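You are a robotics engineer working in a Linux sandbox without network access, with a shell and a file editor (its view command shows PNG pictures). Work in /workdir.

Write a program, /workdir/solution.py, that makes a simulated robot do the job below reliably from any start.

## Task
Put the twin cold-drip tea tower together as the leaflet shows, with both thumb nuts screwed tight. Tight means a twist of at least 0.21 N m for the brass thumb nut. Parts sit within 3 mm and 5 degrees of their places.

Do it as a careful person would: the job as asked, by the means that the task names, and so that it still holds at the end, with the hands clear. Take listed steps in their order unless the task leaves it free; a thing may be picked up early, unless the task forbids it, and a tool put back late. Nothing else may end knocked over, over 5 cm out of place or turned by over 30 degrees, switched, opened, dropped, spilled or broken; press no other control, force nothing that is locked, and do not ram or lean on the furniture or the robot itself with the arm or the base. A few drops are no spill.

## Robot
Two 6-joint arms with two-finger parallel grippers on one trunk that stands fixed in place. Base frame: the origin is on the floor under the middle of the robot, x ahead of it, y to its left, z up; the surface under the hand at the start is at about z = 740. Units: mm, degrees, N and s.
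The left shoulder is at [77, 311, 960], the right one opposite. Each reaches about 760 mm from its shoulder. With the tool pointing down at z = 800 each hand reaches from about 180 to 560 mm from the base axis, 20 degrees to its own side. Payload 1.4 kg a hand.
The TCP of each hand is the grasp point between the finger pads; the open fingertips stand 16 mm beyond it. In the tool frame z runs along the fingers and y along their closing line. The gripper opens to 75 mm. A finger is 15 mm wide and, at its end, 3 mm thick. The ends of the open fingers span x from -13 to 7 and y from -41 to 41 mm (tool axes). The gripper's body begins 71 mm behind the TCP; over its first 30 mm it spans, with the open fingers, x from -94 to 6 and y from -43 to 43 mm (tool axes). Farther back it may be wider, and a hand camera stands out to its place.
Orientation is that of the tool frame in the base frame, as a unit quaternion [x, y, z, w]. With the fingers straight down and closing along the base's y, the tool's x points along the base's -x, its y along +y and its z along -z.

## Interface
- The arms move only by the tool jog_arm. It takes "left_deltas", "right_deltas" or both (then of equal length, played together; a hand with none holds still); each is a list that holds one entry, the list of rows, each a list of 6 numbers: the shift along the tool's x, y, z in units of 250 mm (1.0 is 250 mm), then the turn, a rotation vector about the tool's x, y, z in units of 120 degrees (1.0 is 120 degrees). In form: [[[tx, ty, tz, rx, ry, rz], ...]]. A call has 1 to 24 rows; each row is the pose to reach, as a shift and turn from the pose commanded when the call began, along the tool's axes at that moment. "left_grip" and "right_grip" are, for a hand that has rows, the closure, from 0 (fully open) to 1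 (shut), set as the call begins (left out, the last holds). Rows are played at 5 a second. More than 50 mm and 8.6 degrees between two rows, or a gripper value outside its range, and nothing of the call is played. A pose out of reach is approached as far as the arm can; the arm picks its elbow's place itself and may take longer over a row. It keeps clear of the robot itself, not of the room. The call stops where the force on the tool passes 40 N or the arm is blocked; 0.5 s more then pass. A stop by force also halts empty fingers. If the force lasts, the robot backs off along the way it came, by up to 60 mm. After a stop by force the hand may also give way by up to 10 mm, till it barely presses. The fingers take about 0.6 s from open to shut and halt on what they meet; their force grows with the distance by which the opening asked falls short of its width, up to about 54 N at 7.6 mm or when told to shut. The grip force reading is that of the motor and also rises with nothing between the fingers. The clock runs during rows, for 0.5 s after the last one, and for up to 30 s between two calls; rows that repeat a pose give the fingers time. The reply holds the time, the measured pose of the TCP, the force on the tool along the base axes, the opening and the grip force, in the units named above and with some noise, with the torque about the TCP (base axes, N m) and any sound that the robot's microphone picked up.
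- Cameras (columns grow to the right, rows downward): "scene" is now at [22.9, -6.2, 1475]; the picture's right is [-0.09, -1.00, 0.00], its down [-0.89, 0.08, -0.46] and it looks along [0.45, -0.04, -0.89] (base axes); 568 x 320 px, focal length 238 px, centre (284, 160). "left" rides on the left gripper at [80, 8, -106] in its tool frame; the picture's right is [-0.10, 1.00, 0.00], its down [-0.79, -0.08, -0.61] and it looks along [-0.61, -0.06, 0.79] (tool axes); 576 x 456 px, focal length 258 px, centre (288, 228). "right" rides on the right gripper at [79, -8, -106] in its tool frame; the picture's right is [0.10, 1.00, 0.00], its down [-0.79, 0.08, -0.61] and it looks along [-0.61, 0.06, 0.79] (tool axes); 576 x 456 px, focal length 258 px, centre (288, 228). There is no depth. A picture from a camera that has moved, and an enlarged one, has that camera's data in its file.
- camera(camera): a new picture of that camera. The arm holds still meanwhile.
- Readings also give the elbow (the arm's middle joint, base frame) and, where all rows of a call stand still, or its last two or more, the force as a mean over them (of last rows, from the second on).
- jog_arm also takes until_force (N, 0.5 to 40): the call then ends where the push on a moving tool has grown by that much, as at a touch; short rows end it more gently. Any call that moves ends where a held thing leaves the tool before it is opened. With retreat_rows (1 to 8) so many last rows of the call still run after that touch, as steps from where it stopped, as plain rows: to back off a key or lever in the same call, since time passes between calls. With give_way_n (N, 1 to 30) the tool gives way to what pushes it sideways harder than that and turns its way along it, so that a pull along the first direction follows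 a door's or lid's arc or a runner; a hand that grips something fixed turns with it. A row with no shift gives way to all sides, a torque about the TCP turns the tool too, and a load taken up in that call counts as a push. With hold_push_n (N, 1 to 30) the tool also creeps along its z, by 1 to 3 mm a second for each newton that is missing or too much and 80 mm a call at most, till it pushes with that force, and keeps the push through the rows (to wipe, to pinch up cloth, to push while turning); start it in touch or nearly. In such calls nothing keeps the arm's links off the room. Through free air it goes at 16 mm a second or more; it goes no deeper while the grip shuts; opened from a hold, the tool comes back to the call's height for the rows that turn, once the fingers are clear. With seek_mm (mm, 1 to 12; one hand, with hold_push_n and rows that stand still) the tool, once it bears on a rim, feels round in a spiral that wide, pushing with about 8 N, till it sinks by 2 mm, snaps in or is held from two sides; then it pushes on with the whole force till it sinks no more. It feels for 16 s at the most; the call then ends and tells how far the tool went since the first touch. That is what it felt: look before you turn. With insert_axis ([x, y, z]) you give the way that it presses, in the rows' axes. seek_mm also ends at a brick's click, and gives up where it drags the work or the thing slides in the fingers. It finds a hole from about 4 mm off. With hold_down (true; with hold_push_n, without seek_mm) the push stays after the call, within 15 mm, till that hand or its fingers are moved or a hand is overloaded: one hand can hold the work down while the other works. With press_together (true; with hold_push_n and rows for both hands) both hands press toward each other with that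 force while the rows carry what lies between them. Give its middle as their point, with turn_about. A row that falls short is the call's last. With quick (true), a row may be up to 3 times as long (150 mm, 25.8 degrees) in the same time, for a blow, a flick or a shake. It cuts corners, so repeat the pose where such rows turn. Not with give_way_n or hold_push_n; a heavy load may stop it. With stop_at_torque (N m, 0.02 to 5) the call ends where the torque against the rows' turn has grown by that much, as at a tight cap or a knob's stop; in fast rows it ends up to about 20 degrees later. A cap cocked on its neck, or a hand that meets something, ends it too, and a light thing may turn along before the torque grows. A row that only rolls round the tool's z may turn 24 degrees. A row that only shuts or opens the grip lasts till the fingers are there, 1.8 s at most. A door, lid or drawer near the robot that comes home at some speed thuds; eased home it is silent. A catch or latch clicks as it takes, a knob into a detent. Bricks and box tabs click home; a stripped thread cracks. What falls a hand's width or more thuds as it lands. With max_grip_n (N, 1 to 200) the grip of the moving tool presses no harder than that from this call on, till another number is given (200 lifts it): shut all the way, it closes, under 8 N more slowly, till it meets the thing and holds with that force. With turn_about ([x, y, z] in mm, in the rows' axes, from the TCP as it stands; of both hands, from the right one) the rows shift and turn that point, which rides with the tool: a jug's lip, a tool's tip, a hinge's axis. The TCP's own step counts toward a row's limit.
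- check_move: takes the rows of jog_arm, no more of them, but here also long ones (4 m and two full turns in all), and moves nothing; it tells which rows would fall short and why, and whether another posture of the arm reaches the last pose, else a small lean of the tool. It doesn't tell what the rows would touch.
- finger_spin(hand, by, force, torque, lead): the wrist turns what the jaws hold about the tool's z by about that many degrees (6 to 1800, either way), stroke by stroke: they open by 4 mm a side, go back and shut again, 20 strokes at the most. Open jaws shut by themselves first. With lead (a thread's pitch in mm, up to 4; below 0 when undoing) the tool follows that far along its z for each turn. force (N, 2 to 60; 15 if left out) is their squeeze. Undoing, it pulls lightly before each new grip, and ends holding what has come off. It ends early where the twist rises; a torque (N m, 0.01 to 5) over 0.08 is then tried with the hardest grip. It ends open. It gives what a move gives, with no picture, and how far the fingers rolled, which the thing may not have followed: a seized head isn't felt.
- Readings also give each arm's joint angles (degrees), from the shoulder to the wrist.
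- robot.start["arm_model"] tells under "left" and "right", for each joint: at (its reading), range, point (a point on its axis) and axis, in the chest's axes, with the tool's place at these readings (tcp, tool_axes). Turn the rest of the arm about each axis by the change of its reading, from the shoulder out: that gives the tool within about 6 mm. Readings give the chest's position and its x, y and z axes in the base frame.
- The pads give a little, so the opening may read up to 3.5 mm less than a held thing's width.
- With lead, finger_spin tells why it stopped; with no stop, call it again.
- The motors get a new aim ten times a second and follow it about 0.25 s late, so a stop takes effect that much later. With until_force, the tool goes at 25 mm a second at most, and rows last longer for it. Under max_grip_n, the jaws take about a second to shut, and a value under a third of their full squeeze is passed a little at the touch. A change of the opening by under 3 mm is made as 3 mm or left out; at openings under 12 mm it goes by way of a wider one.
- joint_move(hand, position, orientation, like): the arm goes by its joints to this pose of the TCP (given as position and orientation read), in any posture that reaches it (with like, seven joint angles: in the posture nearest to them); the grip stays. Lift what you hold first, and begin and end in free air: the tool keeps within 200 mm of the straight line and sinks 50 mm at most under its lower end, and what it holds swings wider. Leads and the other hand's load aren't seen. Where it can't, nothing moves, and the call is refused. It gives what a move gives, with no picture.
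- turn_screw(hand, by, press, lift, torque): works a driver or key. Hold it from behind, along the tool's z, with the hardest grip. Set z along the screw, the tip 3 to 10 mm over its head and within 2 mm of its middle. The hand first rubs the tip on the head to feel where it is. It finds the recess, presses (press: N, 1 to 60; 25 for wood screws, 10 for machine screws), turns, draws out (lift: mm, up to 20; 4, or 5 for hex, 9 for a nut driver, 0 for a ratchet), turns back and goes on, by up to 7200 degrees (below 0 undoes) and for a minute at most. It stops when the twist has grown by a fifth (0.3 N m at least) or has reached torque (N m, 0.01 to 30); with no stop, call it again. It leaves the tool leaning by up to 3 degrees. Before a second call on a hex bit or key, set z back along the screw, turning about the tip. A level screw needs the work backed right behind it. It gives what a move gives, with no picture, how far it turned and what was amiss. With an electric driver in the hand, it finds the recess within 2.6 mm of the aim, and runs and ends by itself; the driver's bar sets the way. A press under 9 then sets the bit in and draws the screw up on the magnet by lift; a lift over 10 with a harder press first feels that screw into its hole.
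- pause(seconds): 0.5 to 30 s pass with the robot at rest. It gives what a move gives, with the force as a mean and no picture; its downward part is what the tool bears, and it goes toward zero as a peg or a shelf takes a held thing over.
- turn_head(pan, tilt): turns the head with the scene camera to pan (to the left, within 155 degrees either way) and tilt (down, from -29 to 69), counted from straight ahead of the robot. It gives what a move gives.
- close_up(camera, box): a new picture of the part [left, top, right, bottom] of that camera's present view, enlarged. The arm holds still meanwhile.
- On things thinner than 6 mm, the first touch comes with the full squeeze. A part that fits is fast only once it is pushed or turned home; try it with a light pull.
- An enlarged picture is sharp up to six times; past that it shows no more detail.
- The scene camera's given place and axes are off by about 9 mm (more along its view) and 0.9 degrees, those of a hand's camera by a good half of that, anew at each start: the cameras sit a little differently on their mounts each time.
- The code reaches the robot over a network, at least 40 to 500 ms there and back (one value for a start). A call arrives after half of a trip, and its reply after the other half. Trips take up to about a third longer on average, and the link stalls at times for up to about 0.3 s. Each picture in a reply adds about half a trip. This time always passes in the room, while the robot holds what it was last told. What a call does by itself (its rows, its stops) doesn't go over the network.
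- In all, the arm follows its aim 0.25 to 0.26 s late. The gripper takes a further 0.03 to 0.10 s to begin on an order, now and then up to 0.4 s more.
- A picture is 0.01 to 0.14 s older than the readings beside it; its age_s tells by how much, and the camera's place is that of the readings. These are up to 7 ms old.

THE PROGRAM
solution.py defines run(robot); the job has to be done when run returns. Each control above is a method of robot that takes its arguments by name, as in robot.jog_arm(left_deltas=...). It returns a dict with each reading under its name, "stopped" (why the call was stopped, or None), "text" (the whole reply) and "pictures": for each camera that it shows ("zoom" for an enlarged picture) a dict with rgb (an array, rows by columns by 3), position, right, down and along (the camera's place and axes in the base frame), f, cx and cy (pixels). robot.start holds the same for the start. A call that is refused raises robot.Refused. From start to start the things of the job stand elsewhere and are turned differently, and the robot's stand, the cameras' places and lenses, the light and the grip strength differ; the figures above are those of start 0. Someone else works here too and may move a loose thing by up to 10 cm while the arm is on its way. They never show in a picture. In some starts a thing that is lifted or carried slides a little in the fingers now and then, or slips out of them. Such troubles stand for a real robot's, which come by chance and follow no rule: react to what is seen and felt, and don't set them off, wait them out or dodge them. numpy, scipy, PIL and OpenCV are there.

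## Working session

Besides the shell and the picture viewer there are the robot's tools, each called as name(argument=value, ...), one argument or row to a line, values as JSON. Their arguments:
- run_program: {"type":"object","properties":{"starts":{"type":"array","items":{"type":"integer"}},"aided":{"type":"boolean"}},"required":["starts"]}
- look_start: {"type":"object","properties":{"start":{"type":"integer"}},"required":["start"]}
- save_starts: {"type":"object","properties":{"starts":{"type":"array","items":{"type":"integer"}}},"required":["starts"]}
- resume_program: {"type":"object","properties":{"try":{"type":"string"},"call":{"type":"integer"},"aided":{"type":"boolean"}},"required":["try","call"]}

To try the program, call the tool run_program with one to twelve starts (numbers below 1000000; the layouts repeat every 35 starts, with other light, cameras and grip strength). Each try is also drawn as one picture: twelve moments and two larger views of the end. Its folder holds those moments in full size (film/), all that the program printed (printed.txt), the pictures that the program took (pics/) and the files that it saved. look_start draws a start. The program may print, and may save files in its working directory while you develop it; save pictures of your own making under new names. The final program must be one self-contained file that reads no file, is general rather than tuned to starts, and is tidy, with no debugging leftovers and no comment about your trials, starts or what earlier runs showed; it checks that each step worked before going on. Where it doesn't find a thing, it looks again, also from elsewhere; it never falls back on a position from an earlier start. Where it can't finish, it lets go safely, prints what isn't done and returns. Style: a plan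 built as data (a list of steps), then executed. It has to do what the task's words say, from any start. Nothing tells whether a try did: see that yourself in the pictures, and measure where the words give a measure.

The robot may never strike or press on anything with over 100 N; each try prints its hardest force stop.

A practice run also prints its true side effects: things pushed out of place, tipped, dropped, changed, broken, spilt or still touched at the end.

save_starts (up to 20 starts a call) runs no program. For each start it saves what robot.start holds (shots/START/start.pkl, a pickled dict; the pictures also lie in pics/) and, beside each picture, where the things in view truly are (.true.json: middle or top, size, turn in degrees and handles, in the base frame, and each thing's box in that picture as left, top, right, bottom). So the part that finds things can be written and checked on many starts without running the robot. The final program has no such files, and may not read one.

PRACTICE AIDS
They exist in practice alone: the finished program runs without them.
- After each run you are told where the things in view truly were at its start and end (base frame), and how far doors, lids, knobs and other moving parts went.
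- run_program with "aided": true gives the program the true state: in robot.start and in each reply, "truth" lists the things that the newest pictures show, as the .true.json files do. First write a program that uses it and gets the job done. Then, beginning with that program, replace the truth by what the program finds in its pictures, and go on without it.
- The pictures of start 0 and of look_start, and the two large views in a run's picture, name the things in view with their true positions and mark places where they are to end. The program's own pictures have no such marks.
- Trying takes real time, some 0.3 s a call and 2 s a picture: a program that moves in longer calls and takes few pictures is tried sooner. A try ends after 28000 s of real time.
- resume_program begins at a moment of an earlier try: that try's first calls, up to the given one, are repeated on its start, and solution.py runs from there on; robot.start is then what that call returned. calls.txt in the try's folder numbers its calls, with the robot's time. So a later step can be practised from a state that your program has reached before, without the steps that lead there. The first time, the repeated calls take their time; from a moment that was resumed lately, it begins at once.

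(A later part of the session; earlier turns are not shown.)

View /tmp/m0.png

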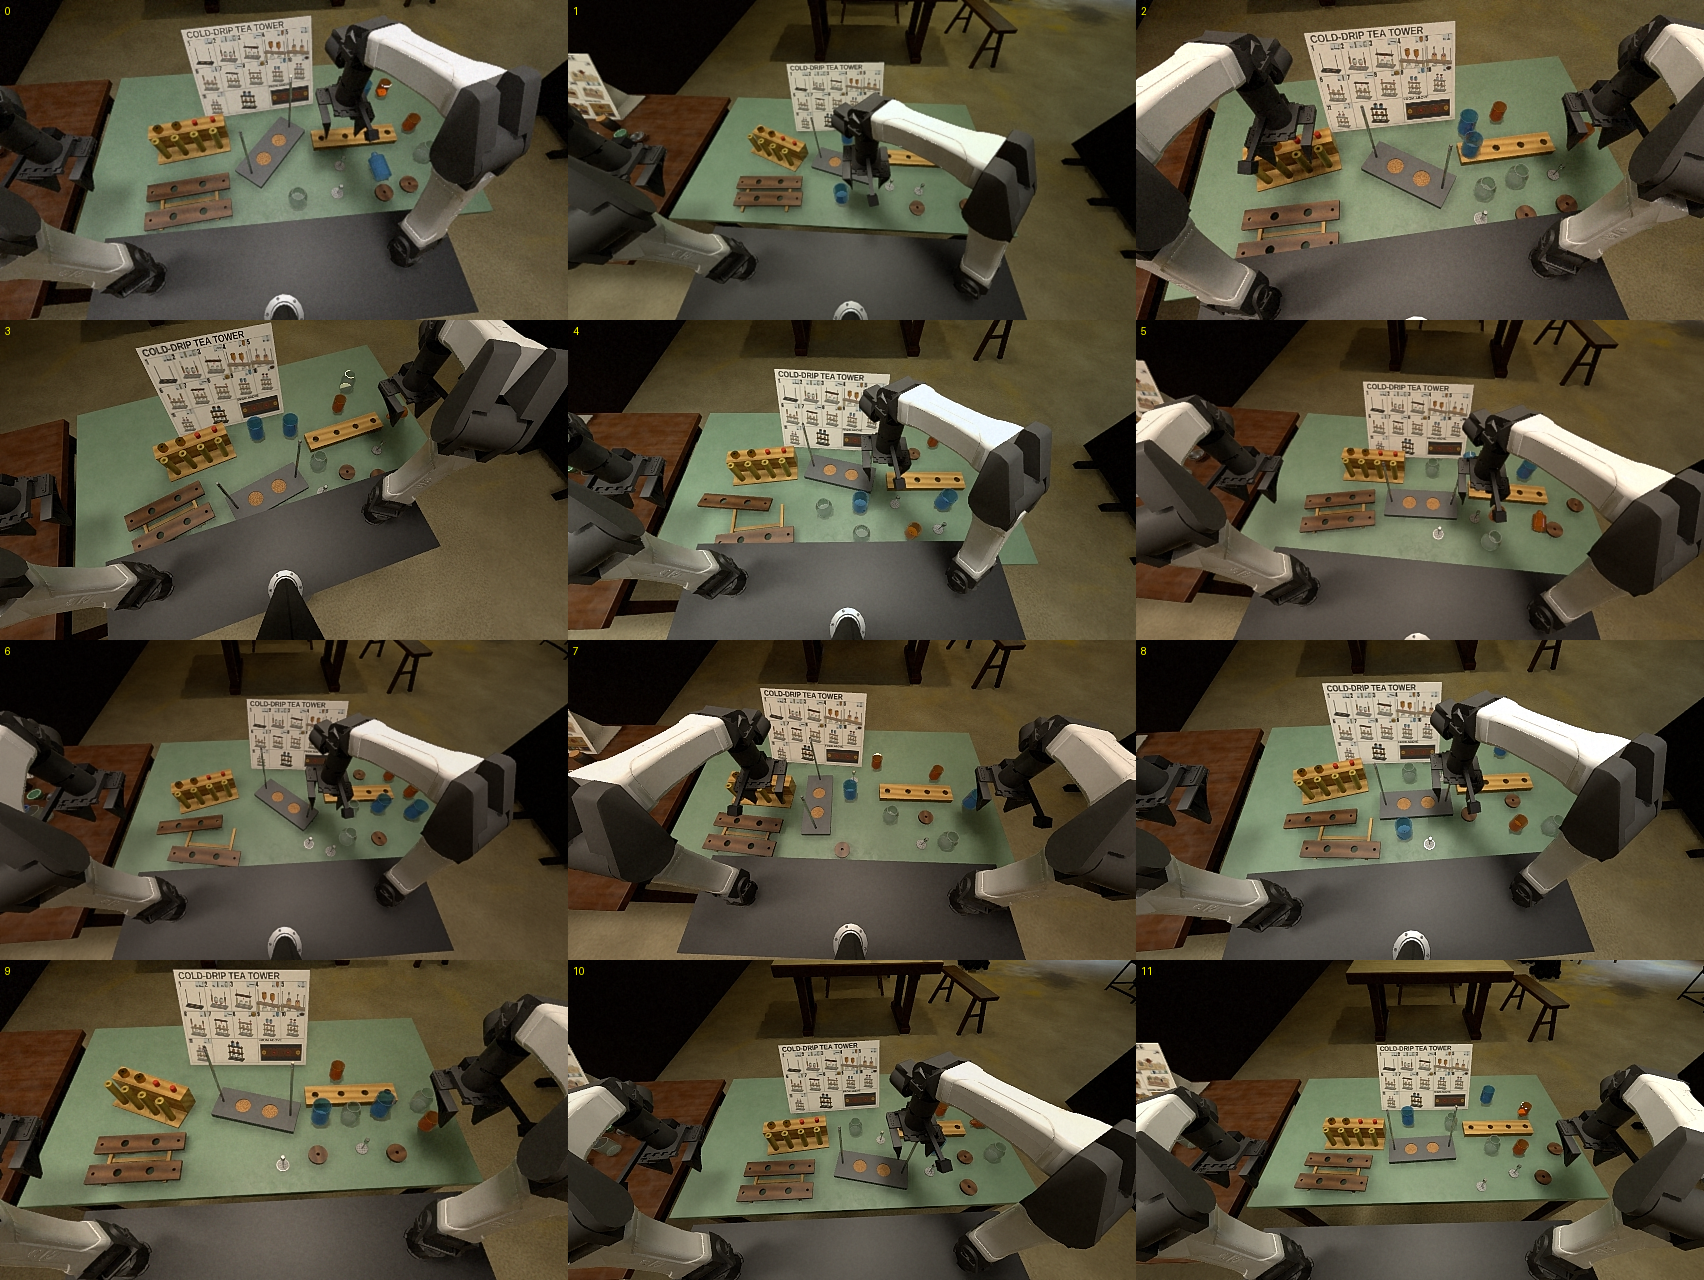

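```bash
cd /workdir; cat > tr.py <<'EOF'
import json,glob,pickle
def truth(s):
    out=[]
    for c in('scene','right','left'):
        for t in json.load(open(f'shots/{s}/pics/000_{c}.true.json'))['things']:
            if not any(o['name']==t['name'] and o['centre']==t['centre'] for o in out): out.append(t)
    return out
if __name__=='__main__':
  for s in range(35):
    T=truth(s); st=pickle.load(open(f'shots/{s}/start.pkl','rb'))
    print('---',s,len(T),st['chest position'],st['head pan, tilt'],st['left_position'],st['right_position'])
    d={}
    for t in T: d.setdefault(t['name'],[]).append(t)
    print('  '+' | '.join(n.split()[-1]+' '+' '.join('(%d,%d,%d;%d%s)'%(*t['centre'],t['yaw'],(' TILT%d'%t['tilt'] if t['tilt'] else '')) for t in L) for n,L in d.items() if 'spacer' not in n))
EOF
python3 tr.py
```

```text
--- 0 16 [-0.3, 0.1, 959.7] [-5.2, 62.8] [260.9, 463.4, 966.3] [348.8, -187.1, 967.7]
  base (440,-2,872;-40) | shelf (234,265,758;-85) (324,273,758;-85) | flask (250,-71,779;-9) (372,-522,779;97) | chamber (662,-458,776;-46) (489,-510,776;68) | filter (360,-232,774;120) (264,-204,774;105) | tank (647,-367,786;55) | lid (248,-352,749;17) | needle (526,247,790;-82)
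--- 1 16 [0.1, 0.1, 960.1] [4.1, 57.4] [192.0, 520.5, 1032.5] [273.1, -25.7, 967.4]
  base (470,56,872;-106) | shelf (298,341,758;-87) (369,356,758;-87) | flask (607,-72,779;-83) (700,-192,779;152) | chamber (589,-450,776;89) (628,-328,776;79) | filter (381,-135,774;-77) (368,-253,774;-60) | tank (607,54,786;-88) | lid (311,-429,749;53) | needle (546,326,790;-112)
--- 2 16 [0.1, 0.0, 960.1] [-7.7, 62.7] [333.1, 220.2, 968.1] [276.4, -442.9, 968.0]
  base (368,-29,872;55) | shelf (192,308,758;-91) (282,306,758;-91) | flask (279,-241,779;-101) (303,-343,779;149) | chamber (535,-348,776;141) (418,-591,776;-43) | filter (202,-215,774;-171) (306,-470,774;9) | tank (411,-227,792;-89) | lid (192,-341,749;24) | needle (481,280,790;-80)
--- 3 16 [0.2, 0.0, 960.1] [-18.2, 68.8] [256.7, 471.9, 967.4] [266.7, -458.7, 966.8]
  base (247,-32,872;-78) | shelf (223,289,758;-79) (311,306,758;-79) | flask (295,-236,779;100) (594,-482,779;-105) | chamber (398,-605,763;0 TILT90) (499,-400,776;-95) | filter (191,-216,774;-122) (282,-472,774;-101) | tank (481,-61,786;-66) | lid (181,-424,749;169) | needle (495,139,790;-84)
--- 4 16 [0.0, -0.2, 960.0] [-1.7, 61.0] [228.6, 498.6, 997.1] [319.8, -101.4, 967.9]
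  base (460,27,872;75) | shelf (200,314,758;-84) (337,415,752;85 TILT13) | flask (302,83,779;-74) (207,-46,779;163) | chamber (213,-219,776;-74) (606,-370,776;124) | filter (230,-323,774;-66) (328,-180,774;-148) | tank (323,-350,786;-118) (314,-45,786;-35) | needle (511,302,790;-84)
--- 5 16 [0.0, -0.0, 960.0] [5.0, 57.1] [256.7, 470.7, 966.8] [306.1, -132.2, 968.6]
  base (390,27,872;-88) | shelf (290,317,758;-78) (378,335,758;-78) | flask (266,-221,779;156) (546,-5,779;-157) | chamber (363,-407,763;75 TILT90) (362,-246,776;4) | filter (353,-177,774;174) (281,-44,774;-102) | tank (589,-166,768;94 TILT90) | lid (334,-458,749;-92) | needle (560,206,790;-88)
--- 6 16 [-0.0, -0.2, 959.9] [-3.7, 59.6] [272.9, 448.0, 1018.6] [301.5, -143.0, 968.6]
  base (441,-34,872;-132) | shelf (229,278,758;-98) (360,355,758;92 TILT5) | flask (387,-299,779;-7) (269,-260,779;177) | chamber (552,-518,776;-19) (456,-578,776;-76) | filter (224,-191,774;104) (258,-112,774;43) | tank (393,-419,786;-104) | lid (261,-388,749;24) | needle (539,284,790;-74)
--- 7 16 [0.0, -0.0, 959.9] [2.2, 60.1] [301.2, 255.1, 967.9] [299.4, -397.0, 965.2]
  base (409,149,872;-178) | shelf (223,417,758;-95) (313,410,758;-95) | flask (260,-343,779;92) (356,-141,779;-79) | chamber (556,-347,776;45) (609,-94,776;69) | filter (534,7,774;-118) (252,-255,774;16) | tank (450,19,786;155) (423,-469,786;-95) | lid (219,40,749;-2)
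--- 8 16 [0.2, 0.0, 960.1] [-4.4, 60.7] [247.2, 474.7, 1029.5] [300.5, -139.8, 967.9]
  base (400,-40,872;-90) | shelf (242,221,758;-95) (360,305,758;89 TILT5) | flask (527,-22,779;133) (271,-513,779;28) | chamber (685,-245,776;-99) (282,-387,776;172) | filter (519,-150,774;152) (243,-76,774;19) | tank (286,8,786;2) | lid (343,-233,749;-164) | needle (539,250,790;-80)
--- 9 16 [-0.0, 0.0, 960.1] [-2.9, 59.5] [221.2, 509.6, 966.8] [291.1, -415.3, 965.6]
  base (481,57,872;73) | shelf (286,401,758;-90) (376,402,758;-90) | flask (435,-237,779;94) (474,-475,779;-86) | chamber (390,-466,776;163) (602,-218,776;-56) | filter (330,-260,774;-6) (290,-19,774;12) | tank (434,-141,786;105) | lid (306,-356,749;-71) | needle (544,359,790;-113)
--- 10 16 [-0.1, 0.1, 960.0] [-2.8, 52.9] [279.7, 442.9, 967.3] [283.6, -176.7, 997.2]
  base (351,-92,872;-103) | shelf (277,255,758;-90) (367,256,758;-90) | flask (532,-39,779;96) (390,-575,779;171) | chamber (608,-430,776;96) (544,-583,763;3 TILT90) | filter (333,-313,774;95) (482,-144,774;171) | lid (266,-433,749;-140) | needle (531,177,790;-84) | tank (426,-348,786;31)
--- 11 16 [-0.1, 0.1, 959.9] [-1.8, 50.0] [244.7, 482.3, 967.5] [275.3, -443.4, 990.1]
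  base (472,-17,872;93) | shelf (336,320,758;-94) (425,314,758;-94) | flask (595,-150,779;27) (469,-304,779;23) | chamber (451,-410,776;167) (653,-497,776;-156) | filter (359,-369,774;-171) (310,-233,774;-118) | tank (617,42,786;-75) (744,-342,786;68) | lid (337,-469,749;-88)
--- 12 16 [0.2, -0.1, 960.0] [-11.4, 64.4] [278.9, 438.3, 966.9] [240.3, -486.7, 1022.0]
  base (375,-119,872;-87) | shelf (258,186,758;-95) (347,178,758;-95) | flask (236,-308,779;-133) (276,-535,779;-153) | chamber (590,-570,776;156) (395,-621,776;161) | filter (241,-186,774;136) (240,-403,774;162) | tank (511,-176,786;127) | lid (314,-634,749;-15) | needle (523,163,790;-78)
--- 13 16 [-0.1, -0.1, 960.0] [-13.0, 64.2] [259.5, 87.0, 1022.4] [333.3, -212.2, 968.2]
  base (321,-54,872;-39) | shelf (189,239,758;-84) (278,249,758;-84) | flask (308,-251,779;141) (242,-383,779;-137) | chamber (330,-511,776;-90) | filter (183,-269,774;70) | tank (323,-382,774;93 TILT68) (499,-415,786;-90) | lid (245,-516,749;-27) (558,-254,749;161) | needle (427,132,790;-96)
--- 14 16 [0.1, -0.1, 960.0] [-15.3, 61.9] [270.2, 448.4, 1009.7] [378.0, -223.5, 967.3]
  base (350,-140,872;-90) | shelf (269,188,758;-84) (359,197,758;-84) | flask (518,-385,779;-92) (324,-422,779;62) | chamber (573,-468,776;82) (488,-518,776;72) | filter (181,-287,774;-133) (199,-108,774;-165) | tank (504,-290,786;102) | lid (227,-443,749;-151) | needle (507,151,790;-93)
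--- 15 16 [-0.1, 0.1, 959.9] [-20.1, 57.0] [257.8, 472.6, 967.4] [311.2, -128.6, 969.8]
  base (450,-90,872;-90) | shelf (277,228,758;-96) (366,219,758;-96) | flask (279,-269,779;94) (406,-292,779;-119) | filter (297,-9,774;-103) (301,-134,774;77) | tank (610,-57,786;-21) (619,-275,786;-77) | lid (296,-429,749;-13) (405,-448,749;-45) | needle (518,206,790;-87)
--- 16 16 [0.0, 0.1, 960.1] [-8.9, 61.7] [308.1, 125.7, 968.2] [342.8, -194.6, 968.2]
  base (355,-81,872;-84) | shelf (215,213,758;-91) (305,211,758;-91) | flask (225,-68,779;-30) (470,-605,779;-92) | chamber (501,-335,776;-20) (291,-430,776;21) | filter (335,-267,774;-153) (186,-250,774;-64) | tank (295,-543,786;26) (487,-182,786;142) | needle (489,214,790;-87)
--- 17 16 [0.1, -0.0, 960.0] [2.4, 60.1] [231.6, 496.4, 967.5] [286.4, -429.0, 999.6]
  base (458,9,872;-87) | shelf (279,335,758;-81) (368,349,758;-81) | flask (311,-123,779;-149) (594,-12,779;-35) | chamber (684,-355,776;83) (257,-434,776;-13) | filter (435,-189,774;-118) (302,-513,774;22) | tank (284,-16,786;26) (634,-264,786;72) | lid (337,-256,749;-81)
--- 18 16 [-0.1, -0.1, 960.1] [-15.4, 63.7] [251.0, 477.0, 1009.6] [272.9, -450.4, 966.7]
  base (421,3,872;-159) | shelf (240,266,758;-95) (329,258,758;-95) | flask (344,-501,779;100) (345,-320,779;124) | chamber (229,-160,776;92) (423,-581,776;-168) | filter (555,-182,774;-167) (236,-233,774;29) | tank (392,-222,786;-13) | lid (236,-331,749;-133) | needle (515,242,790;-104)
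--- 19 16 [-0.1, 0.1, 960.0] [-8.3, 59.3] [269.0, 458.0, 967.0] [291.8, -165.0, 1024.9]
  base (440,-42,872;-25) | shelf (207,211,758;-90) (297,211,758;-90) | flask (298,-289,779;45) (378,-625,779;-134) | chamber (468,-209,776;-163) (383,-259,776;-100) | filter (397,-351,774;170) (221,-387,774;-121) | lid (238,-491,749;-72) | needle (492,221,790;-115) | tank (330,-402,786;5)
--- 20 16 [-0.0, 0.1, 960.0] [-12.7, 55.7] [281.2, 431.8, 965.7] [237.0, -491.7, 1018.2]
  base (490,-31,872;-17) | shelf (309,215,758;-89) (399,217,758;-89) | flask (530,-183,779;-152) (367,-260,779;51) | chamber (598,-625,776;-179) (602,-508,767;-17 TILT56) | filter (318,-393,774;-90) (616,-232,774;43) | tank (430,-621,786;108) | lid (331,-554,749;71) | needle (565,185,790;-97)
--- 21 16 [-0.0, -0.1, 959.9] [-8.7, 63.8] [330.9, 218.7, 967.9] [283.5, -431.3, 1008.1]
  base (343,-34,872;-89) | shelf (268,272,758;-92) (545,404,746;84) | flask (213,59,779;-59) (413,-558,779;19) | chamber (471,-148,776;132) (232,-451,776;-175) | filter (319,-413,774;175) (193,-87,774;-109) | tank (469,-40,786;152) | lid (245,-309,749;-57) | needle (426,271,790;-89)
--- 22 16 [0.0, -0.2, 960.1] [1.9, 63.3] [212.4, 516.3, 1011.0] [268.1, -59.1, 968.1]
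  base (328,47,872;91) | shelf (239,342,758;-85) (329,350,758;-85) | flask (381,-262,779;107) (263,-173,779;88) | chamber (466,-60,776;-102) (477,-508,776;-71) | filter (209,54,774;-112) (227,-245,774;93) | tank (609,-382,786;155) | lid (258,-315,749;-91) | needle (499,360,790;-107)
--- 23 16 [0.1, 0.1, 960.0] [-5.6, 59.4] [254.6, 472.8, 966.7] [258.4, -86.8, 1011.6]
  base (445,65,872;-162) | shelf (221,86,746;93) (344,368,758;-78) | flask (343,-219,779;-12) (246,-256,779;-172) | chamber (565,-151,776;-138) (372,-370,776;-39) | filter (370,-136,774;-30) (386,-486,774;141) | tank (567,-551,786;166) | lid (248,-372,749;-103) | needle (556,282,790;-88)
--- 24 16 [0.0, -0.2, 960.1] [-5.5, 61.4] [306.9, 133.9, 968.2] [266.9, -457.3, 967.6]
  base (427,-39,872;-80) | shelf (239,268,758;-77) (326,289,758;-77) | flask (248,52,779;-46) (217,-415,779;17) | chamber (221,-187,776;-119) (542,-558,776;106) | filter (320,-436,774;144) (264,-301,774;167) | tank (572,-243,771;-50 TILT80) (574,-344,786;173) | lid (297,-535,749;-135)
--- 25 16 [-0.1, -0.0, 960.0] [-12.2, 61.6] [267.6, 453.1, 993.8] [309.1, -128.6, 992.3]
  base (425,-28,872;-162) | shelf (276,238,758;-73) (362,265,758;-73) | flask (446,-178,779;152) (375,-431,779;57) | chamber (572,-557,776;126) (566,-304,776;-81) | filter (331,-312,774;-106) (259,-365,774;49) | tank (646,-296,786;58) | lid (246,-457,749;-20) | needle (542,190,790;-85)
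--- 26 16 [0.1, -0.0, 960.1] [-15.7, 61.5] [253.8, 477.3, 967.8] [308.1, -127.6, 968.1]
  base (462,-19,872;-80) | shelf (224,203,758;-86) (314,209,758;-86) | flask (221,-217,779;-165) (222,-399,779;20) | chamber (230,-307,776;-79) (564,-397,776;-88) | filter (282,-4,774;-105) (558,-542,774;-5) | tank (567,-228,776;122 TILT61) | lid (304,-509,749;-120) | needle (526,243,790;-84)
--- 27 16 [0.2, 0.0, 960.0] [8.3, 61.3] [297.4, 258.5, 967.9] [273.1, -27.0, 968.0]
  base (342,147,872;10) | shelf (241,487,756;83 TILT4) (329,420,758;90) | flask (343,-127,779;-130) (374,-247,779;102) | chamber (540,-278,776;-179) | filter (223,34,774;-98) (230,-127,774;52) | tank (395,-4,786;-11) (301,-448,786;41) | lid (258,-310,749;58) | needle (489,358,790;-92)
--- 28 16 [-0.3, 0.3, 960.1] [-3.7, 58.5] [296.2, 153.3, 1012.4] [278.2, -439.5, 998.6]
  base (483,33,872;71) | shelf (259,346,758;-94) (349,339,758;-94) | flask (247,-1,779;-179) (265,-147,779;109) | chamber (318,-477,776;110) (492,-512,776;-103) | filter (375,-148,774;90) (548,-373,774;138) | tank (244,-348,786;147) (470,-273,792;-90) | lid (618,-248,749;-114)
--- 29 16 [-0.2, 0.1, 959.9] [-20.5, 64.9] [283.7, 427.9, 988.6] [325.7, -225.2, 999.6]
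  base (341,-84,872;-1) | shelf (218,147,758;-91) (308,145,758;-91) | flask (343,-331,779;-30) (343,-646,779;-180) | chamber (480,-203,776;-152) | filter (263,-215,774;-162) (332,-522,774;-55) | tank (387,-217,786;146) (581,-433,786;-69) | lid (576,-603,749;19) | needle (475,109,790;-92)
--- 30 16 [-0.1, 0.0, 960.0] [-1.3, 62.7] [329.8, 219.1, 968.0] [294.0, -409.4, 965.2]
  base (400,-40,872;-90) | shelf (230,317,758;-101) (334,267,758;-98) | flask (237,-148,779;58) (256,-254,779;-55) | chamber (563,-476,776;-105) (334,-441,776;-21) | filter (284,-5,774;-39) (358,-259,774;122) | tank (522,74,786;-120) | lid (351,-354,749;46) | needle (511,270,790;-91)
--- 31 16 [0.1, -0.0, 960.0] [5.5, 58.2] [369.5, 225.0, 968.0] [266.3, -69.7, 996.0]
  base (491,78,872;-89) | shelf (271,354,758;-87) (361,359,758;-87) | flask (685,-301,779;-37) (322,-97,779;175) | chamber (496,-491,776;-144) (369,-208,776;-24) | filter (304,-211,774;4) (379,-8,774;160) | tank (606,-110,786;167) | lid (279,-287,749;179) | needle (523,334,790;-98)
--- 32 16 [0.1, 0.0, 959.9] [-3.6, 56.3] [270.8, 454.7, 967.6] [347.2, -190.5, 967.7]
  base (465,-83,872;-88) | shelf (291,259,758;-94) (381,252,758;-94) | flask (330,-289,779;89) | chamber (614,-237,776;-36) (426,-473,776;141) | filter (609,-97,774;-103) (324,-81,774;-126) | tank (317,-181,786;111) (615,-447,786;-33) | lid (309,-414,749;-171) | needle (545,194,790;-108)
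--- 33 16 [0.0, 0.2, 960.2] [-10.7, 61.8] [253.6, 471.4, 997.2] [269.2, -453.6, 966.5]
  base (361,-14,872;-173) | shelf (259,241,758;-85) (348,325,758;95 TILT5) | flask (376,-335,779;-79) (471,-193,779;88) | chamber (569,-181,776;-64) (320,-237,776;148) | filter (404,-167,774;80) (237,-370,774;-68) | tank (275,-149,786;-35) (572,-328,786;45) | lid (320,-584,749;30)
--- 34 16 [0.0, -0.0, 959.9] [-11.3, 58.9] [232.0, 495.8, 967.1] [287.4, -428.9, 966.3]
  base (346,34,872;177) | shelf (264,306,758;88) (342,268,758;-91) | flask (543,-99,779;-55) (351,-277,779;71) | chamber (544,-257,776;-146) (371,-490,776;51) | filter (244,-100,774;-60) (276,-408,774;57) | tank (323,-138,786;59) | lid (419,-594,749;-90) | needle (522,289,790;-77)
```

```bash
cd /workdir; python3 -c "
from PIL import Image, ImageDraw
for p in range(1,3):
  W=Image.new('RGB',(568*3,320*4))
  for k in range(12):
    s=p*12+k
    if s>=35: continue
    im=Image.open(f'shots/{s}/pics/000_scene.png').convert('RGB'); ImageDraw.Draw(im).text((5,5),str(s),fill='yellow')
    W.paste(im,((k%3)*568,(k//3)*320))
  W.save(f'/tmp/m{p}.png')
"; python3 -c "
import sys; sys.path.insert(0,'/workdir')
from tr import truth
seen={}
for s in range(35):
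    for t in truth(s):
        seen.setdefault((t['name'],tuple(t['size'])),[]).append((s,t['foot_top_z']))
        if set(t)-{'name','centre','size','yaw','tilt','foot_top_z','box'}: print(s,t)
for k,v in seen.items(): print(k,len(v),sorted(set(tuple(x[1]) for x in v)))
"
```

```text
('slate tower base', (270.0, 110.0, 264.0)) 35 [(740.0, 1004.0)]
('walnut shelf', (260.0, 56.0, 12.0)) 70 [(740.0, 752.0), (740.0, 764.0), (740.0, 772.0), (740.0, 775.0), (752.0, 764.0)]
('bamboo spacer', (24.0, 24.0, 100.0)) 140 [(748.0, 848.0)]
('glass flask', (58.0, 58.0, 79.0)) 69 [(740.0, 819.0)]
('amber leaf chamber', (46.0, 46.0, 72.0)) 65 [(724.0, 809.0), (731.0, 795.0), (735.0, 791.0), (740.0, 786.0), (740.0, 812.0)]
('steel filter', (37.0, 37.0, 68.0)) 69 [(740.0, 808.0)]
('blue water tank', (56.0, 56.0, 92.0)) 48 [(719.0, 832.0), (727.0, 822.0), (731.0, 811.0), (734.0, 801.0), (740.0, 832.0), (746.0, 838.0)]
('walnut lid', (57.0, 57.0, 19.0)) 35 [(740.0, 759.0)]
('drip needle', (18.0, 18.0, 95.0)) 29 [(743.0, 838.0)]
```

View /tmp/m1.png

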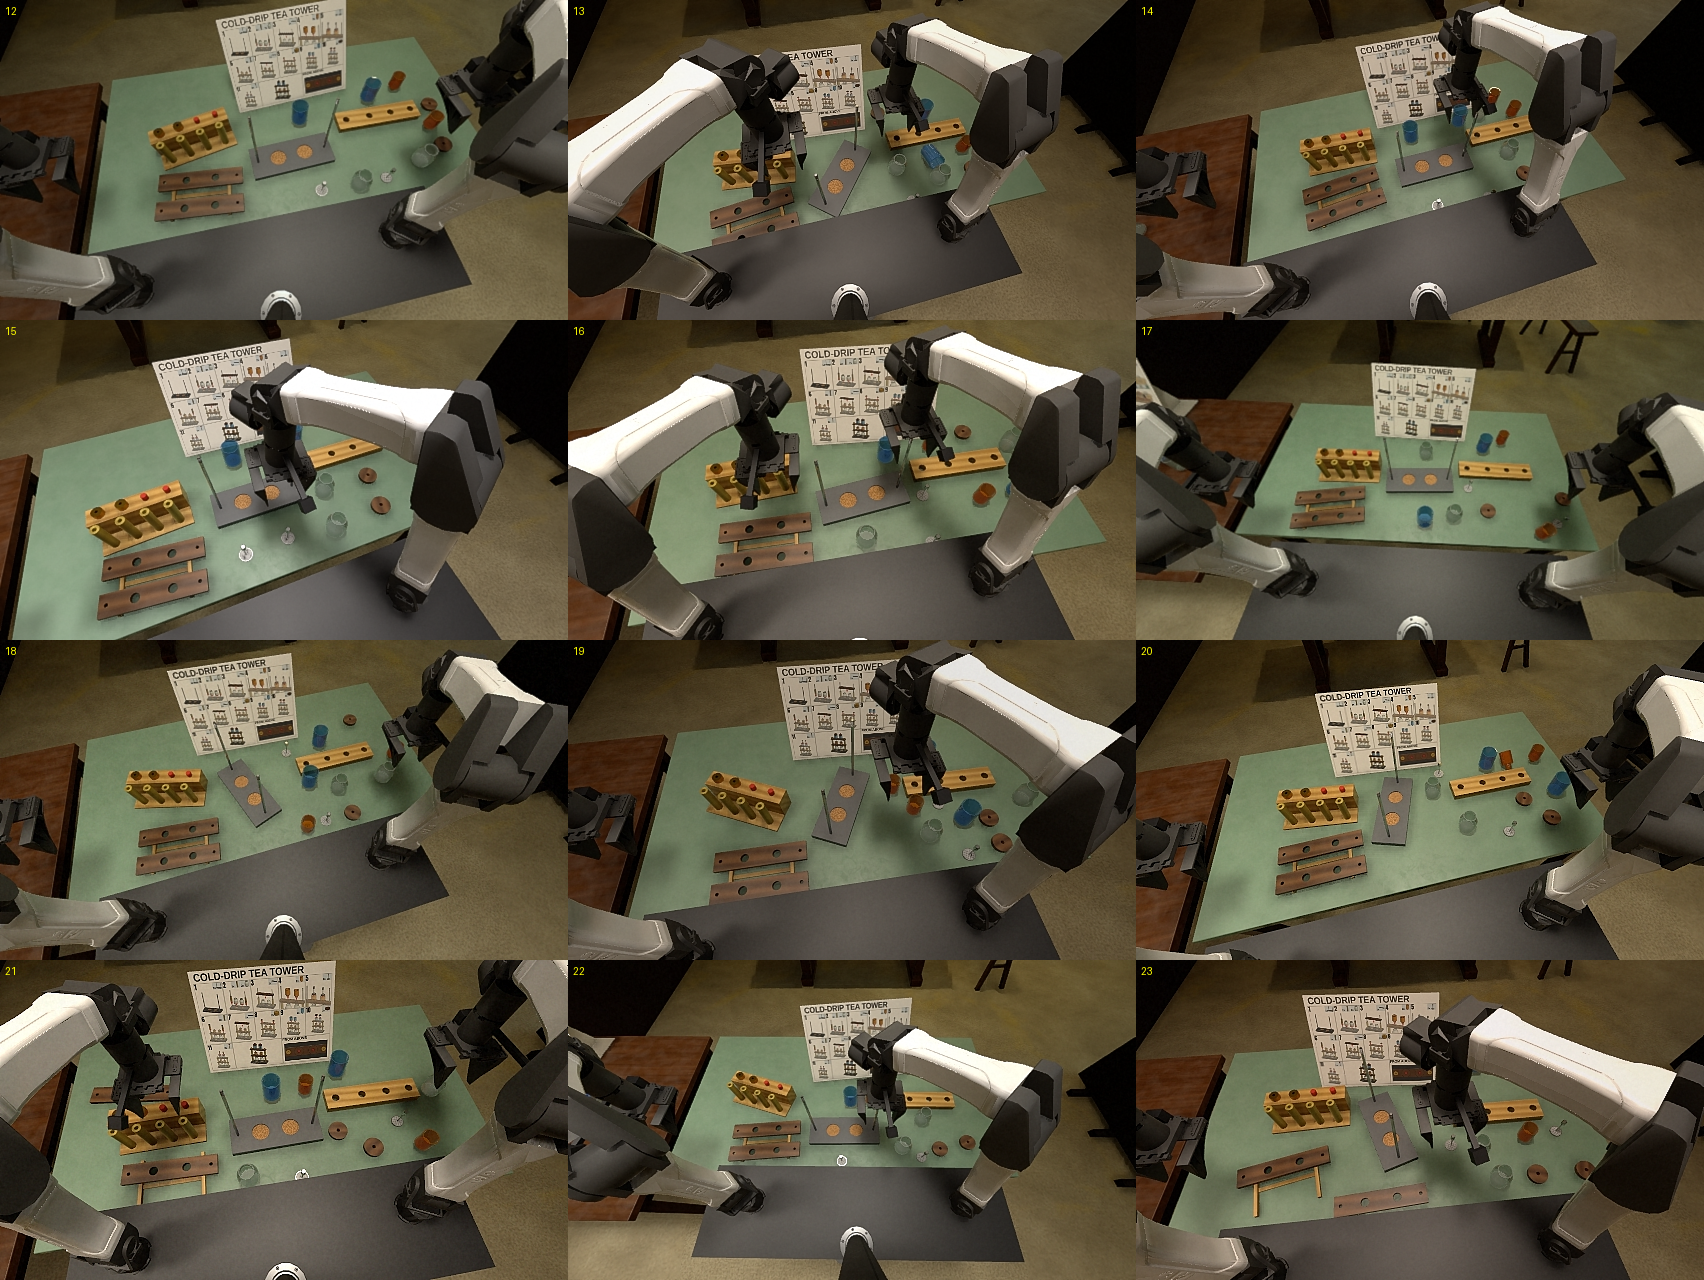

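View /tmp/m2.png

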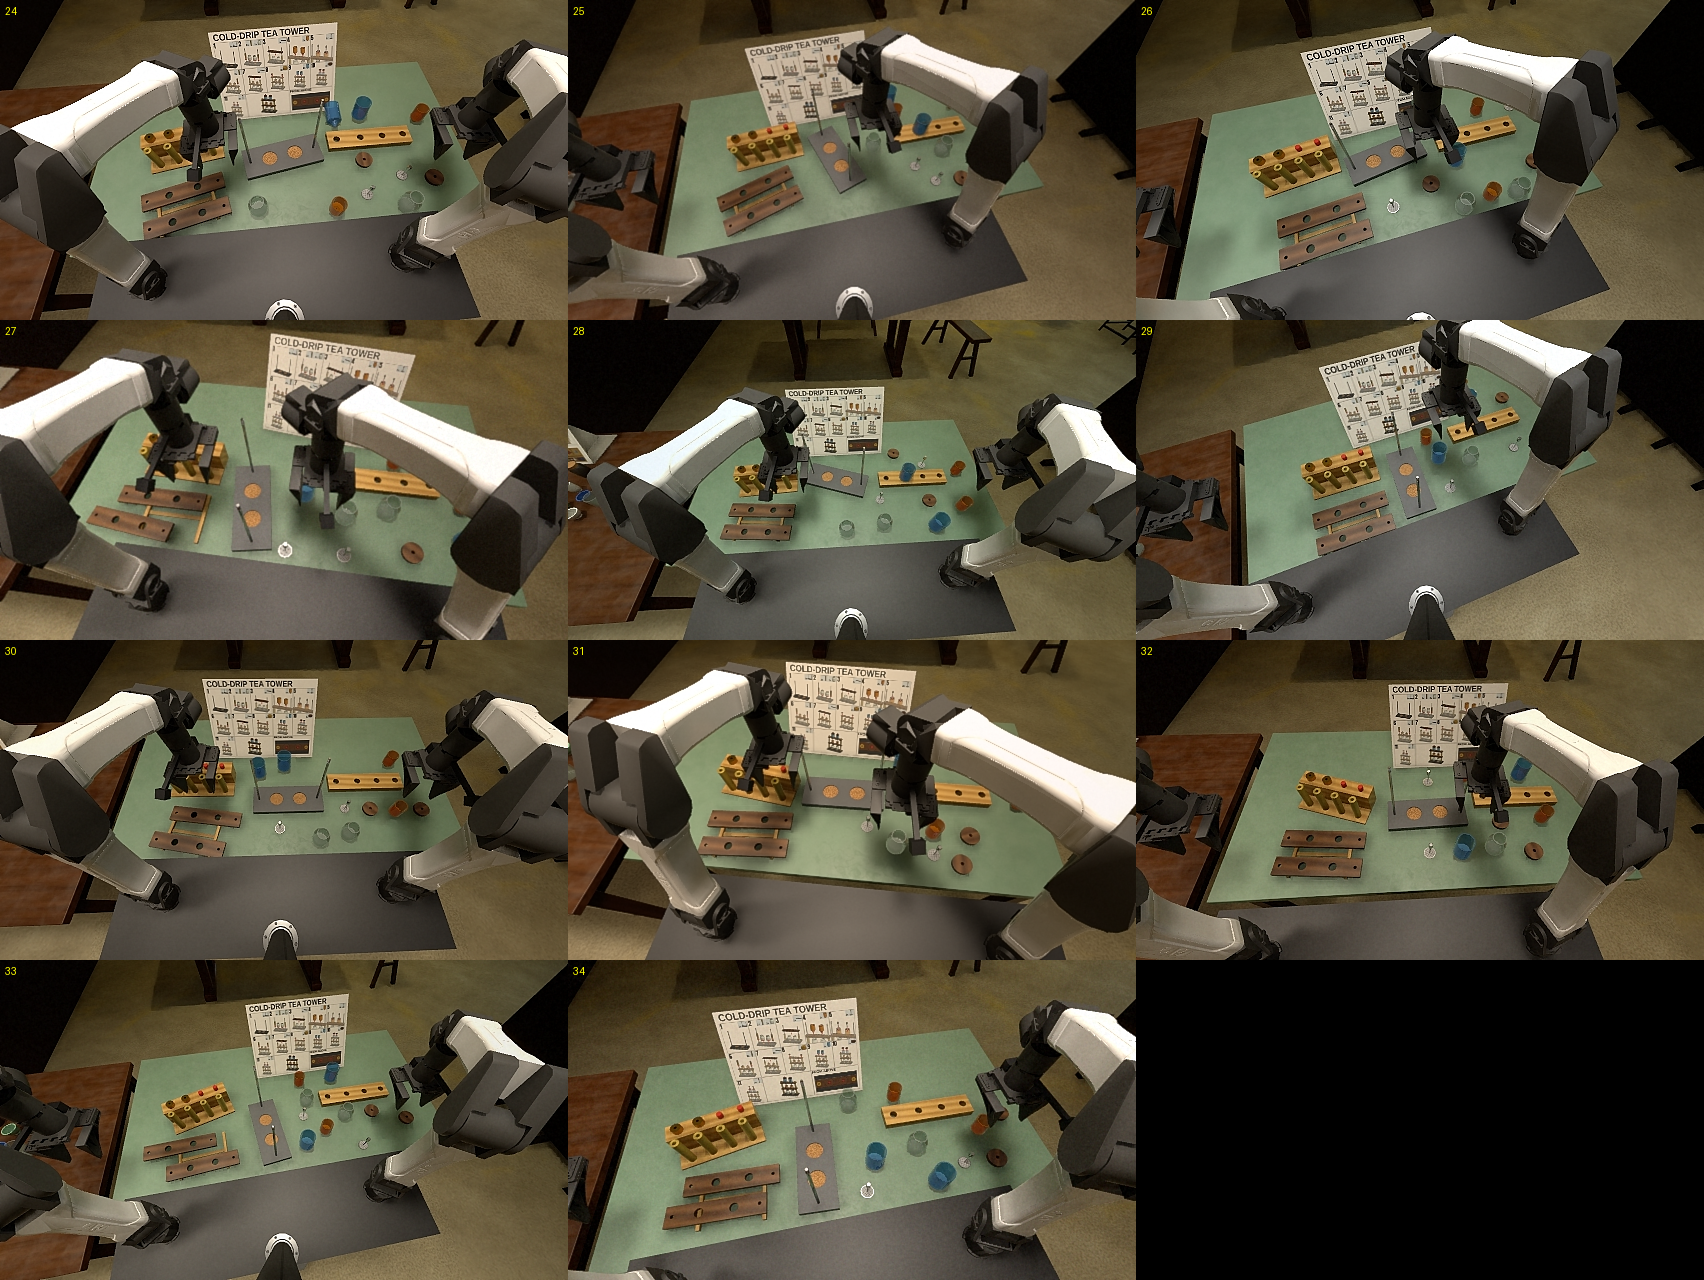

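```bash
cd /workdir; cat > k0.py <<'EOF'
import pickle,numpy as np
from scipy.spatial.transform import Rotation as Rot
np.set_printoptions(precision=2,suppress=True,linewidth=150)
for s in (0,1,2,7):
  st=pickle.load(open(f'shots/{s}/start.pkl','rb'))
  for h in ('left','right'):
    m=st['arm_model'][h]
    P=np.array(m['point']);A=np.array(m['axis']);q=np.radians(m['at'])
    tcp=np.array(m['tcp']);ax=np.array(m['tool_axes'])
    # go to zero config (J5=90)
    q0=np.radians([0,0,0,90,0,90,0])
    for j in range(7):
        if j==2: continue
        R=Rot.from_rotvec(A[j]/np.linalg.norm(A[j])*(q0[j]-q[j])).as_matrix()
        for k in range(j+1,7):
            P[k]=P[j]+R@(P[k]-P[j]);A[k]=R@A[k]
        tcp=P[j]+R@(tcp-P[j]);ax=ax@R.T
    print(s,h);print(P[[0,1,3,4,5,6]].ravel());print(A[[0,1,3,4,5,6]].ravel());print(tcp,ax.ravel())
    c=st['pictures'][h]
    R=Rot.from_quat(st[h+'_orientation']).as_matrix()
    print('cam',R.T@(np.array(c['position'])-st[h+'_position']),R.T@c['right']*100,R.T@c['down']*100,R.T@c['along']*100,c['f'],st['pictures']['scene']['f'],st['pictures']['scene']['position'])
EOF
python3 k0.py
```

```text
0 left
[ 60.   300.   -40.9   80.03 299.95   0.    80.   300.   264.02 325.02 299.94 323.97 398.97 300.   363.49 434.34 300.01 323.92]
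[ 0.  0. -1.  0.  1.  0.  0.  1. -0.  0.  1. -0.  0. -0.  1. -1. -0.  0.]
[565.32 299.99 279.95] [-0. -0. -1. -0.  1. -0.  1.  0. -0.]
cam [  79.37    8.69 -106.1 ] [-9.67 99.54 -0.09] [-78.72  -7.7  -61.21] [-60.92  -5.85  79.08] 258.5 238.5 [  22.9   -6.2 1475. ]
0 right
[  60.   -300.    -40.9    79.99 -299.98   -0.     80.   -299.93  263.96  325.   -299.97  323.94  398.93 -299.95  363.43  434.3  -300.02  324.  ]
[ 0.  0.  1. -0.  1.  0. -0.  1.  0. -0.  1.  0. -0. -0. -1.  1.  0. -0.]
[ 565.27 -299.98  279.92] [-0.  0. -1. -0.  1.  0.  1.  0. -0.]
cam [  77.98   -6.86 -105.34] [ 9.75 99.52  0.04] [-78.69   7.74 -61.2 ] [-60.91   5.94  79.08] 258.5 238.5 [  22.9   -6.2 1475. ]
1 left
[ 60.   300.   -40.9   79.99 300.01   0.    80.03 300.01 263.98 325.04 300.   324.01 399.04 299.99 363.45 434.34 300.01 323.98]
[ 0.  0. -1. -0.  1.  0. -0.  1.  0. -0.  1.  0.  0.  0.  1. -1. -0.  0.]
[565.36 299.99 280.02] [-0. -0. -1. -0.  1. -0.  1.  0. -0.]
cam [  80.      6.99 -106.31] [-9.72 99.52 -0.33] [-78.68  -7.88 -61.21] [-60.96  -5.69  79.08] 258.5 192.5 [  30.3    5.4 1481.9]
1 right
[  60.   -300.    -40.9    79.95 -299.99    0.     79.96 -299.98  264.    324.99 -299.94  324.07  399.04 -299.99  363.64  434.29 -300.02  324.09]
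[ 0.  0.  1. -0.  1.  0. -0.  1. -0. -0.  1. -0. -0. -0. -1.  1. -0. -0.]
[ 565.38 -300.04  280.05] [-0. -0. -1.  0.  1. -0.  1. -0. -0.]
cam [  80.58   -8.35 -105.23] [ 9.78 99.52 -0.24] [-78.7    7.57 -61.23] [-60.91   6.19  79.07] 258.5 192.5 [  30.3    5.4 1481.9]
2 left
[ 60.   300.   -40.9   80.03 299.94  -0.    80.01 300.   263.97 325.06 299.99 323.97 399.06 299.97 363.44 434.29 300.03 323.9 ]
[ 0.  0. -1.  0.  1.  0.  0.  1.  0.  0.  1. -0.  0.  0.  1. -1.  0.  0.]
[565.32 299.97 279.97] [-0. -0. -1.  0.  1. -0.  1. -0. -0.]
cam [  78.67    7.7  -106.08] [-9.81 99.52  0.02] [-78.79  -7.76 -61.09] [-60.8   -6.    79.18] 258.5 265.0 [  22.8   -9.2 1475.1]
2 right
[  60.   -300.    -40.9    80.   -300.01    0.     79.97 -299.98  263.96  325.02 -299.96  324.02  399.01 -300.    363.55  434.32 -299.95  324.01]
[ 0.  0.  1. -0.  1.  0. -0.  1. -0. -0.  1.  0.  0.  0. -1.  1.  0.  0.]
[ 565.33 -299.9   279.99] [ 0. -0. -1. -0.  1. -0.  1.  0.  0.]
cam [  78.94   -8.75 -105.09] [ 9.56 99.55  0.09] [-78.81   7.61 -61.06] [-60.8    5.75  79.18] 258.5 265.0 [  22.8   -9.2 1475.1]
7 left
[ 60.   300.   -40.9   80.04 299.94   0.    80.06 300.   264.   325.01 299.95 323.96 399.02 299.98 363.42 434.32 300.06 324.  ]
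[ 0.  0. -1. -0.  1.  0. -0.  1.  0. -0.  1.  0.  0.  0.  1. -1. -0.  0.]
[565.35 300.02 279.9 ] [-0. -0. -1. -0.  1. -0.  1.  0. -0.]
cam [  79.89    7.06 -106.1 ] [-9.8  99.51 -0.06] [-78.71  -7.79 -61.19] [-60.89  -5.96  79.1 ] 258.5 196.2 [  26.8    2.8 1478.3]
7 right
[  60.   -300.    -40.9    80.02 -299.96    0.     80.06 -299.97  263.99  324.97 -299.98  323.96  398.94 -299.98  363.45  434.28 -300.03  324.01]
[ 0.  0.  1. -0.  1.  0. -0.  1.  0. -0.  1.  0. -0. -0. -1.  1. -0. -0.]
[ 565.3  -300.02  279.96] [-0. -0. -1.  0.  1.  0.  1. -0. -0.]
cam [  82.     -8.28 -104.32] [ 9.78 99.52 -0.11] [-78.63   7.65 -61.31] [-61.01   6.08  79.  ] 258.5 196.2 [  26.8    2.8 1478.3]
```

```bash
mkdir -p /workdir/dev; cd /workdir; cat > dev/kin.py <<'EOF'
import numpy as np
from scipy.spatial.transform import Rotation as Rot
SIDE={'left':1.0,'right':-1.0}
LIM=np.radians([[-148,173],[-88,118],[2,175],[-88,88],[2,178],[-118,118]])
def rx(a): c,s=np.cos(a),np.sin(a); return np.array([[1,0,0],[0,c,-s],[0,s,c]])
def ry(a): c,s=np.cos(a),np.sin(a); return np.array([[c,0,s],[0,1,0],[-s,0,c]])
def rz(a): c,s=np.cos(a),np.sin(a); return np.array([[c,-s,0],[s,c,0],[0,0,1]])
def pose(R=np.eye(3),p=(0,0,0)):
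    T=np.eye(4);T[:3,:3]=R;T[:3,3]=p;return T
def inv(T): return pose(T[:3,:3].T,-T[:3,:3].T@T[:3,3])
R0=np.array([[0,0,1],[0,1,0],[-1,0,0.]])
def frames(hand,q):
    s=SIDE[hand]
    T1=pose(rz(-s*q[0]),(60,300*s,960))
    T2=T1@pose(ry(q[1]),(20,0,0))
    T3=T2@pose(ry(q[2]-np.pi/2),(0,0,264))
    T4=T3@pose(ry(q[3]),(245,0,60))
    T5=T4@pose(rz(s*(q[4]-np.pi/2)),(74,0,0))
    T6=T5@pose(rx(-s*q[5]))
    return [T1,T2,T3,T4,T5,T6,T6@pose(R0,(166.3,0,-44))]
def fk(hand,q): return frames(hand,q)[-1]
def ik(hand,T):
    s=SIDE[hand]
    W=T[:3,3]-166.3*T[:3,2]-44*T[:3,0]-(60,300*s,960)
    az=np.arctan2(W[1],W[0])
    M=rz(-az)@T[:3,:3]@R0.T
    pitch=np.arctan2(-M[2,0],M[0,0]); yaw=np.arcsin(np.clip(M[1,0],-1,1)); roll=np.arctan2(-M[1,2],M[1,1])
    r=np.hypot(W[0],W[1])-20-74*np.cos(pitch); z=W[2]+74*np.sin(pitch)
    L1,L2=264,np.hypot(245,60); d=np.hypot(r,z)
    if d>=L1+L2-1e-6 or d<30: return None
    q2=np.arctan2(r,z)-np.arccos((L1*L1+d*d-L2*L2)/(2*L1*d))
    q3=np.pi-np.arccos((L1*L1+L2*L2-d*d)/(2*L1*L2))+np.arctan2(60,245)
    return np.array([-s*az,q2,q3,pitch-q2-q3+np.pi/2,np.pi/2+s*yaw,-s*roll])
def margin(q):
    return -1e3 if q is None else np.degrees(min((q-LIM[:,0]).min(),(LIM[:,1]-q).min()))
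def tool(p,az,th,roll=0):
    "tool pitched th (deg) from straight down toward azimuth az (deg)"
    return pose(rz(np.radians(az))@ry(-np.radians(th))@np.diag([-1.,1,-1])@rz(np.radians(roll)),p)
def read_q(r,h): return np.radians(np.delete(r[h+'_joint angles'],2))
def read_T(r,h): return pose(Rot.from_quat(r[h+'_orientation']).as_matrix(),r[h+'_position'])
def cam_T(c): 
    R=np.array([c['right'],c['down'],c['along']]).T; u,_,v=np.linalg.svd(R); return pose(u@v,c['position'])
EOF
cat > t.py <<'EOF'
import sys,pickle; sys.path.insert(0,'dev')
from kin import *
np.set_printoptions(precision=2,suppress=True,linewidth=150)
for s in (0,1,2):
  st=pickle.load(open(f'shots/{s}/start.pkl','rb'))
  for h in SIDE:
    q=np.radians(np.delete(st['arm_model'][h]['at'],2)); T=fk(h,q)
    print(T[:3,3],st[h+'_position'],np.degrees(Rot.from_matrix(T[:3,:3].T@read_T(st,h)[:3,:3]).as_rotvec()),np.degrees(ik(h,T)-q).round(3))
print('feasible pitch range (margin 3 deg) vs radial distance and z')
for z in (760,800,850,900,950,990,1030,1070,1110,1150):
  row=[]
  for r in (150,200,250,300,350,400,450,500,550,600,650,700):
    ok=[th for th in range(-30,100) if margin(ik('right',tool((60+r,-300,z),0,th)))>3]
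    row.append('%3d..%-3d'%(ok[0],ok[-1]) if ok else '   --   ')
  print(z,' '.join(row))
EOF
python3 t.py
```

```text
[260.91 463.43 966.12] [260.9, 463.4, 966.3] [ 0.05 -0.04 -0.01] [ 0. -0. -0.  0.  0.  0.]
[ 348.94 -187.02  967.74] [348.8, -187.1, 967.7] [-0.02 -0.05 -0.04] [-0.  0. -0.  0.  0. -0.]
[ 191.86  520.62 1032.6 ] [192.0, 520.5, 1032.5] [ 0.07 -0.03 -0.05] [-0.  0. -0.  0.  0. -0.]
[273.21 -25.78 967.43] [273.1, -25.7, 967.4] [ 0.02 -0.05 -0.04] [ 0.  0.  0. -0.  0.  0.]
[333.04 220.32 968.1 ] [333.1, 220.2, 968.1] [-0.02 -0.04  0.01] [ 0. -0.  0. -0.  0.  0.]
[ 276.29 -442.96  967.81] [276.4, -442.9, 968.0] [-0.07 -0.06 -0.05] [-0. -0. -0.  0.  0. -0.]
feasible pitch range (margin 3 deg) vs radial distance and z
760 -30..19  -30..31  -30..43  -30..57  -29..62  -20..67   -9..72    3..78   15..84   26..91   39..99   53..99 
800 -30..26  -30..35  -30..45  -30..58  -26..67  -17..71   -8..76    4..81   16..86   27..93   39..99   53..99 
850 -30..41  -30..45  -30..52  -30..61  -21..74  -13..78   -4..81    6..86   18..90   30..96   41..99   54..99 
900 -30..51  -30..60  -29..62  -22..68  -15..82   -7..84    1..87   10..91   22..95   33..99   44..99   57..99 
950 -26..57  -22..69  -18..74  -12..78   -7..89    0..92    7..94   16..96   26..99   37..99   48..99   60..99 
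990  -8..63   -9..73   -7..84   -4..86    0..96    6..98   12..99   21..99   31..99   41..99   52..99   64..99 
1030   8..69    3..79    3..93    5..95    8..99   12..99   18..99   26..99   36..99   46..99   56..99   68..99 
1070  21..75   15..86   13..99   13..99   16..99   19..99   25..99   32..99   42..99   51..99   61..99   73..99 
1110  32..75   25..94   22..99   22..99   23..99   27..99   32..99   39..99   48..99   57..99   66..99   78..99 
1150  41..75   34..99   31..99   30..99   31..99   34..99   39..99   46..99   54..99   63..99   72..99   84..99 
```

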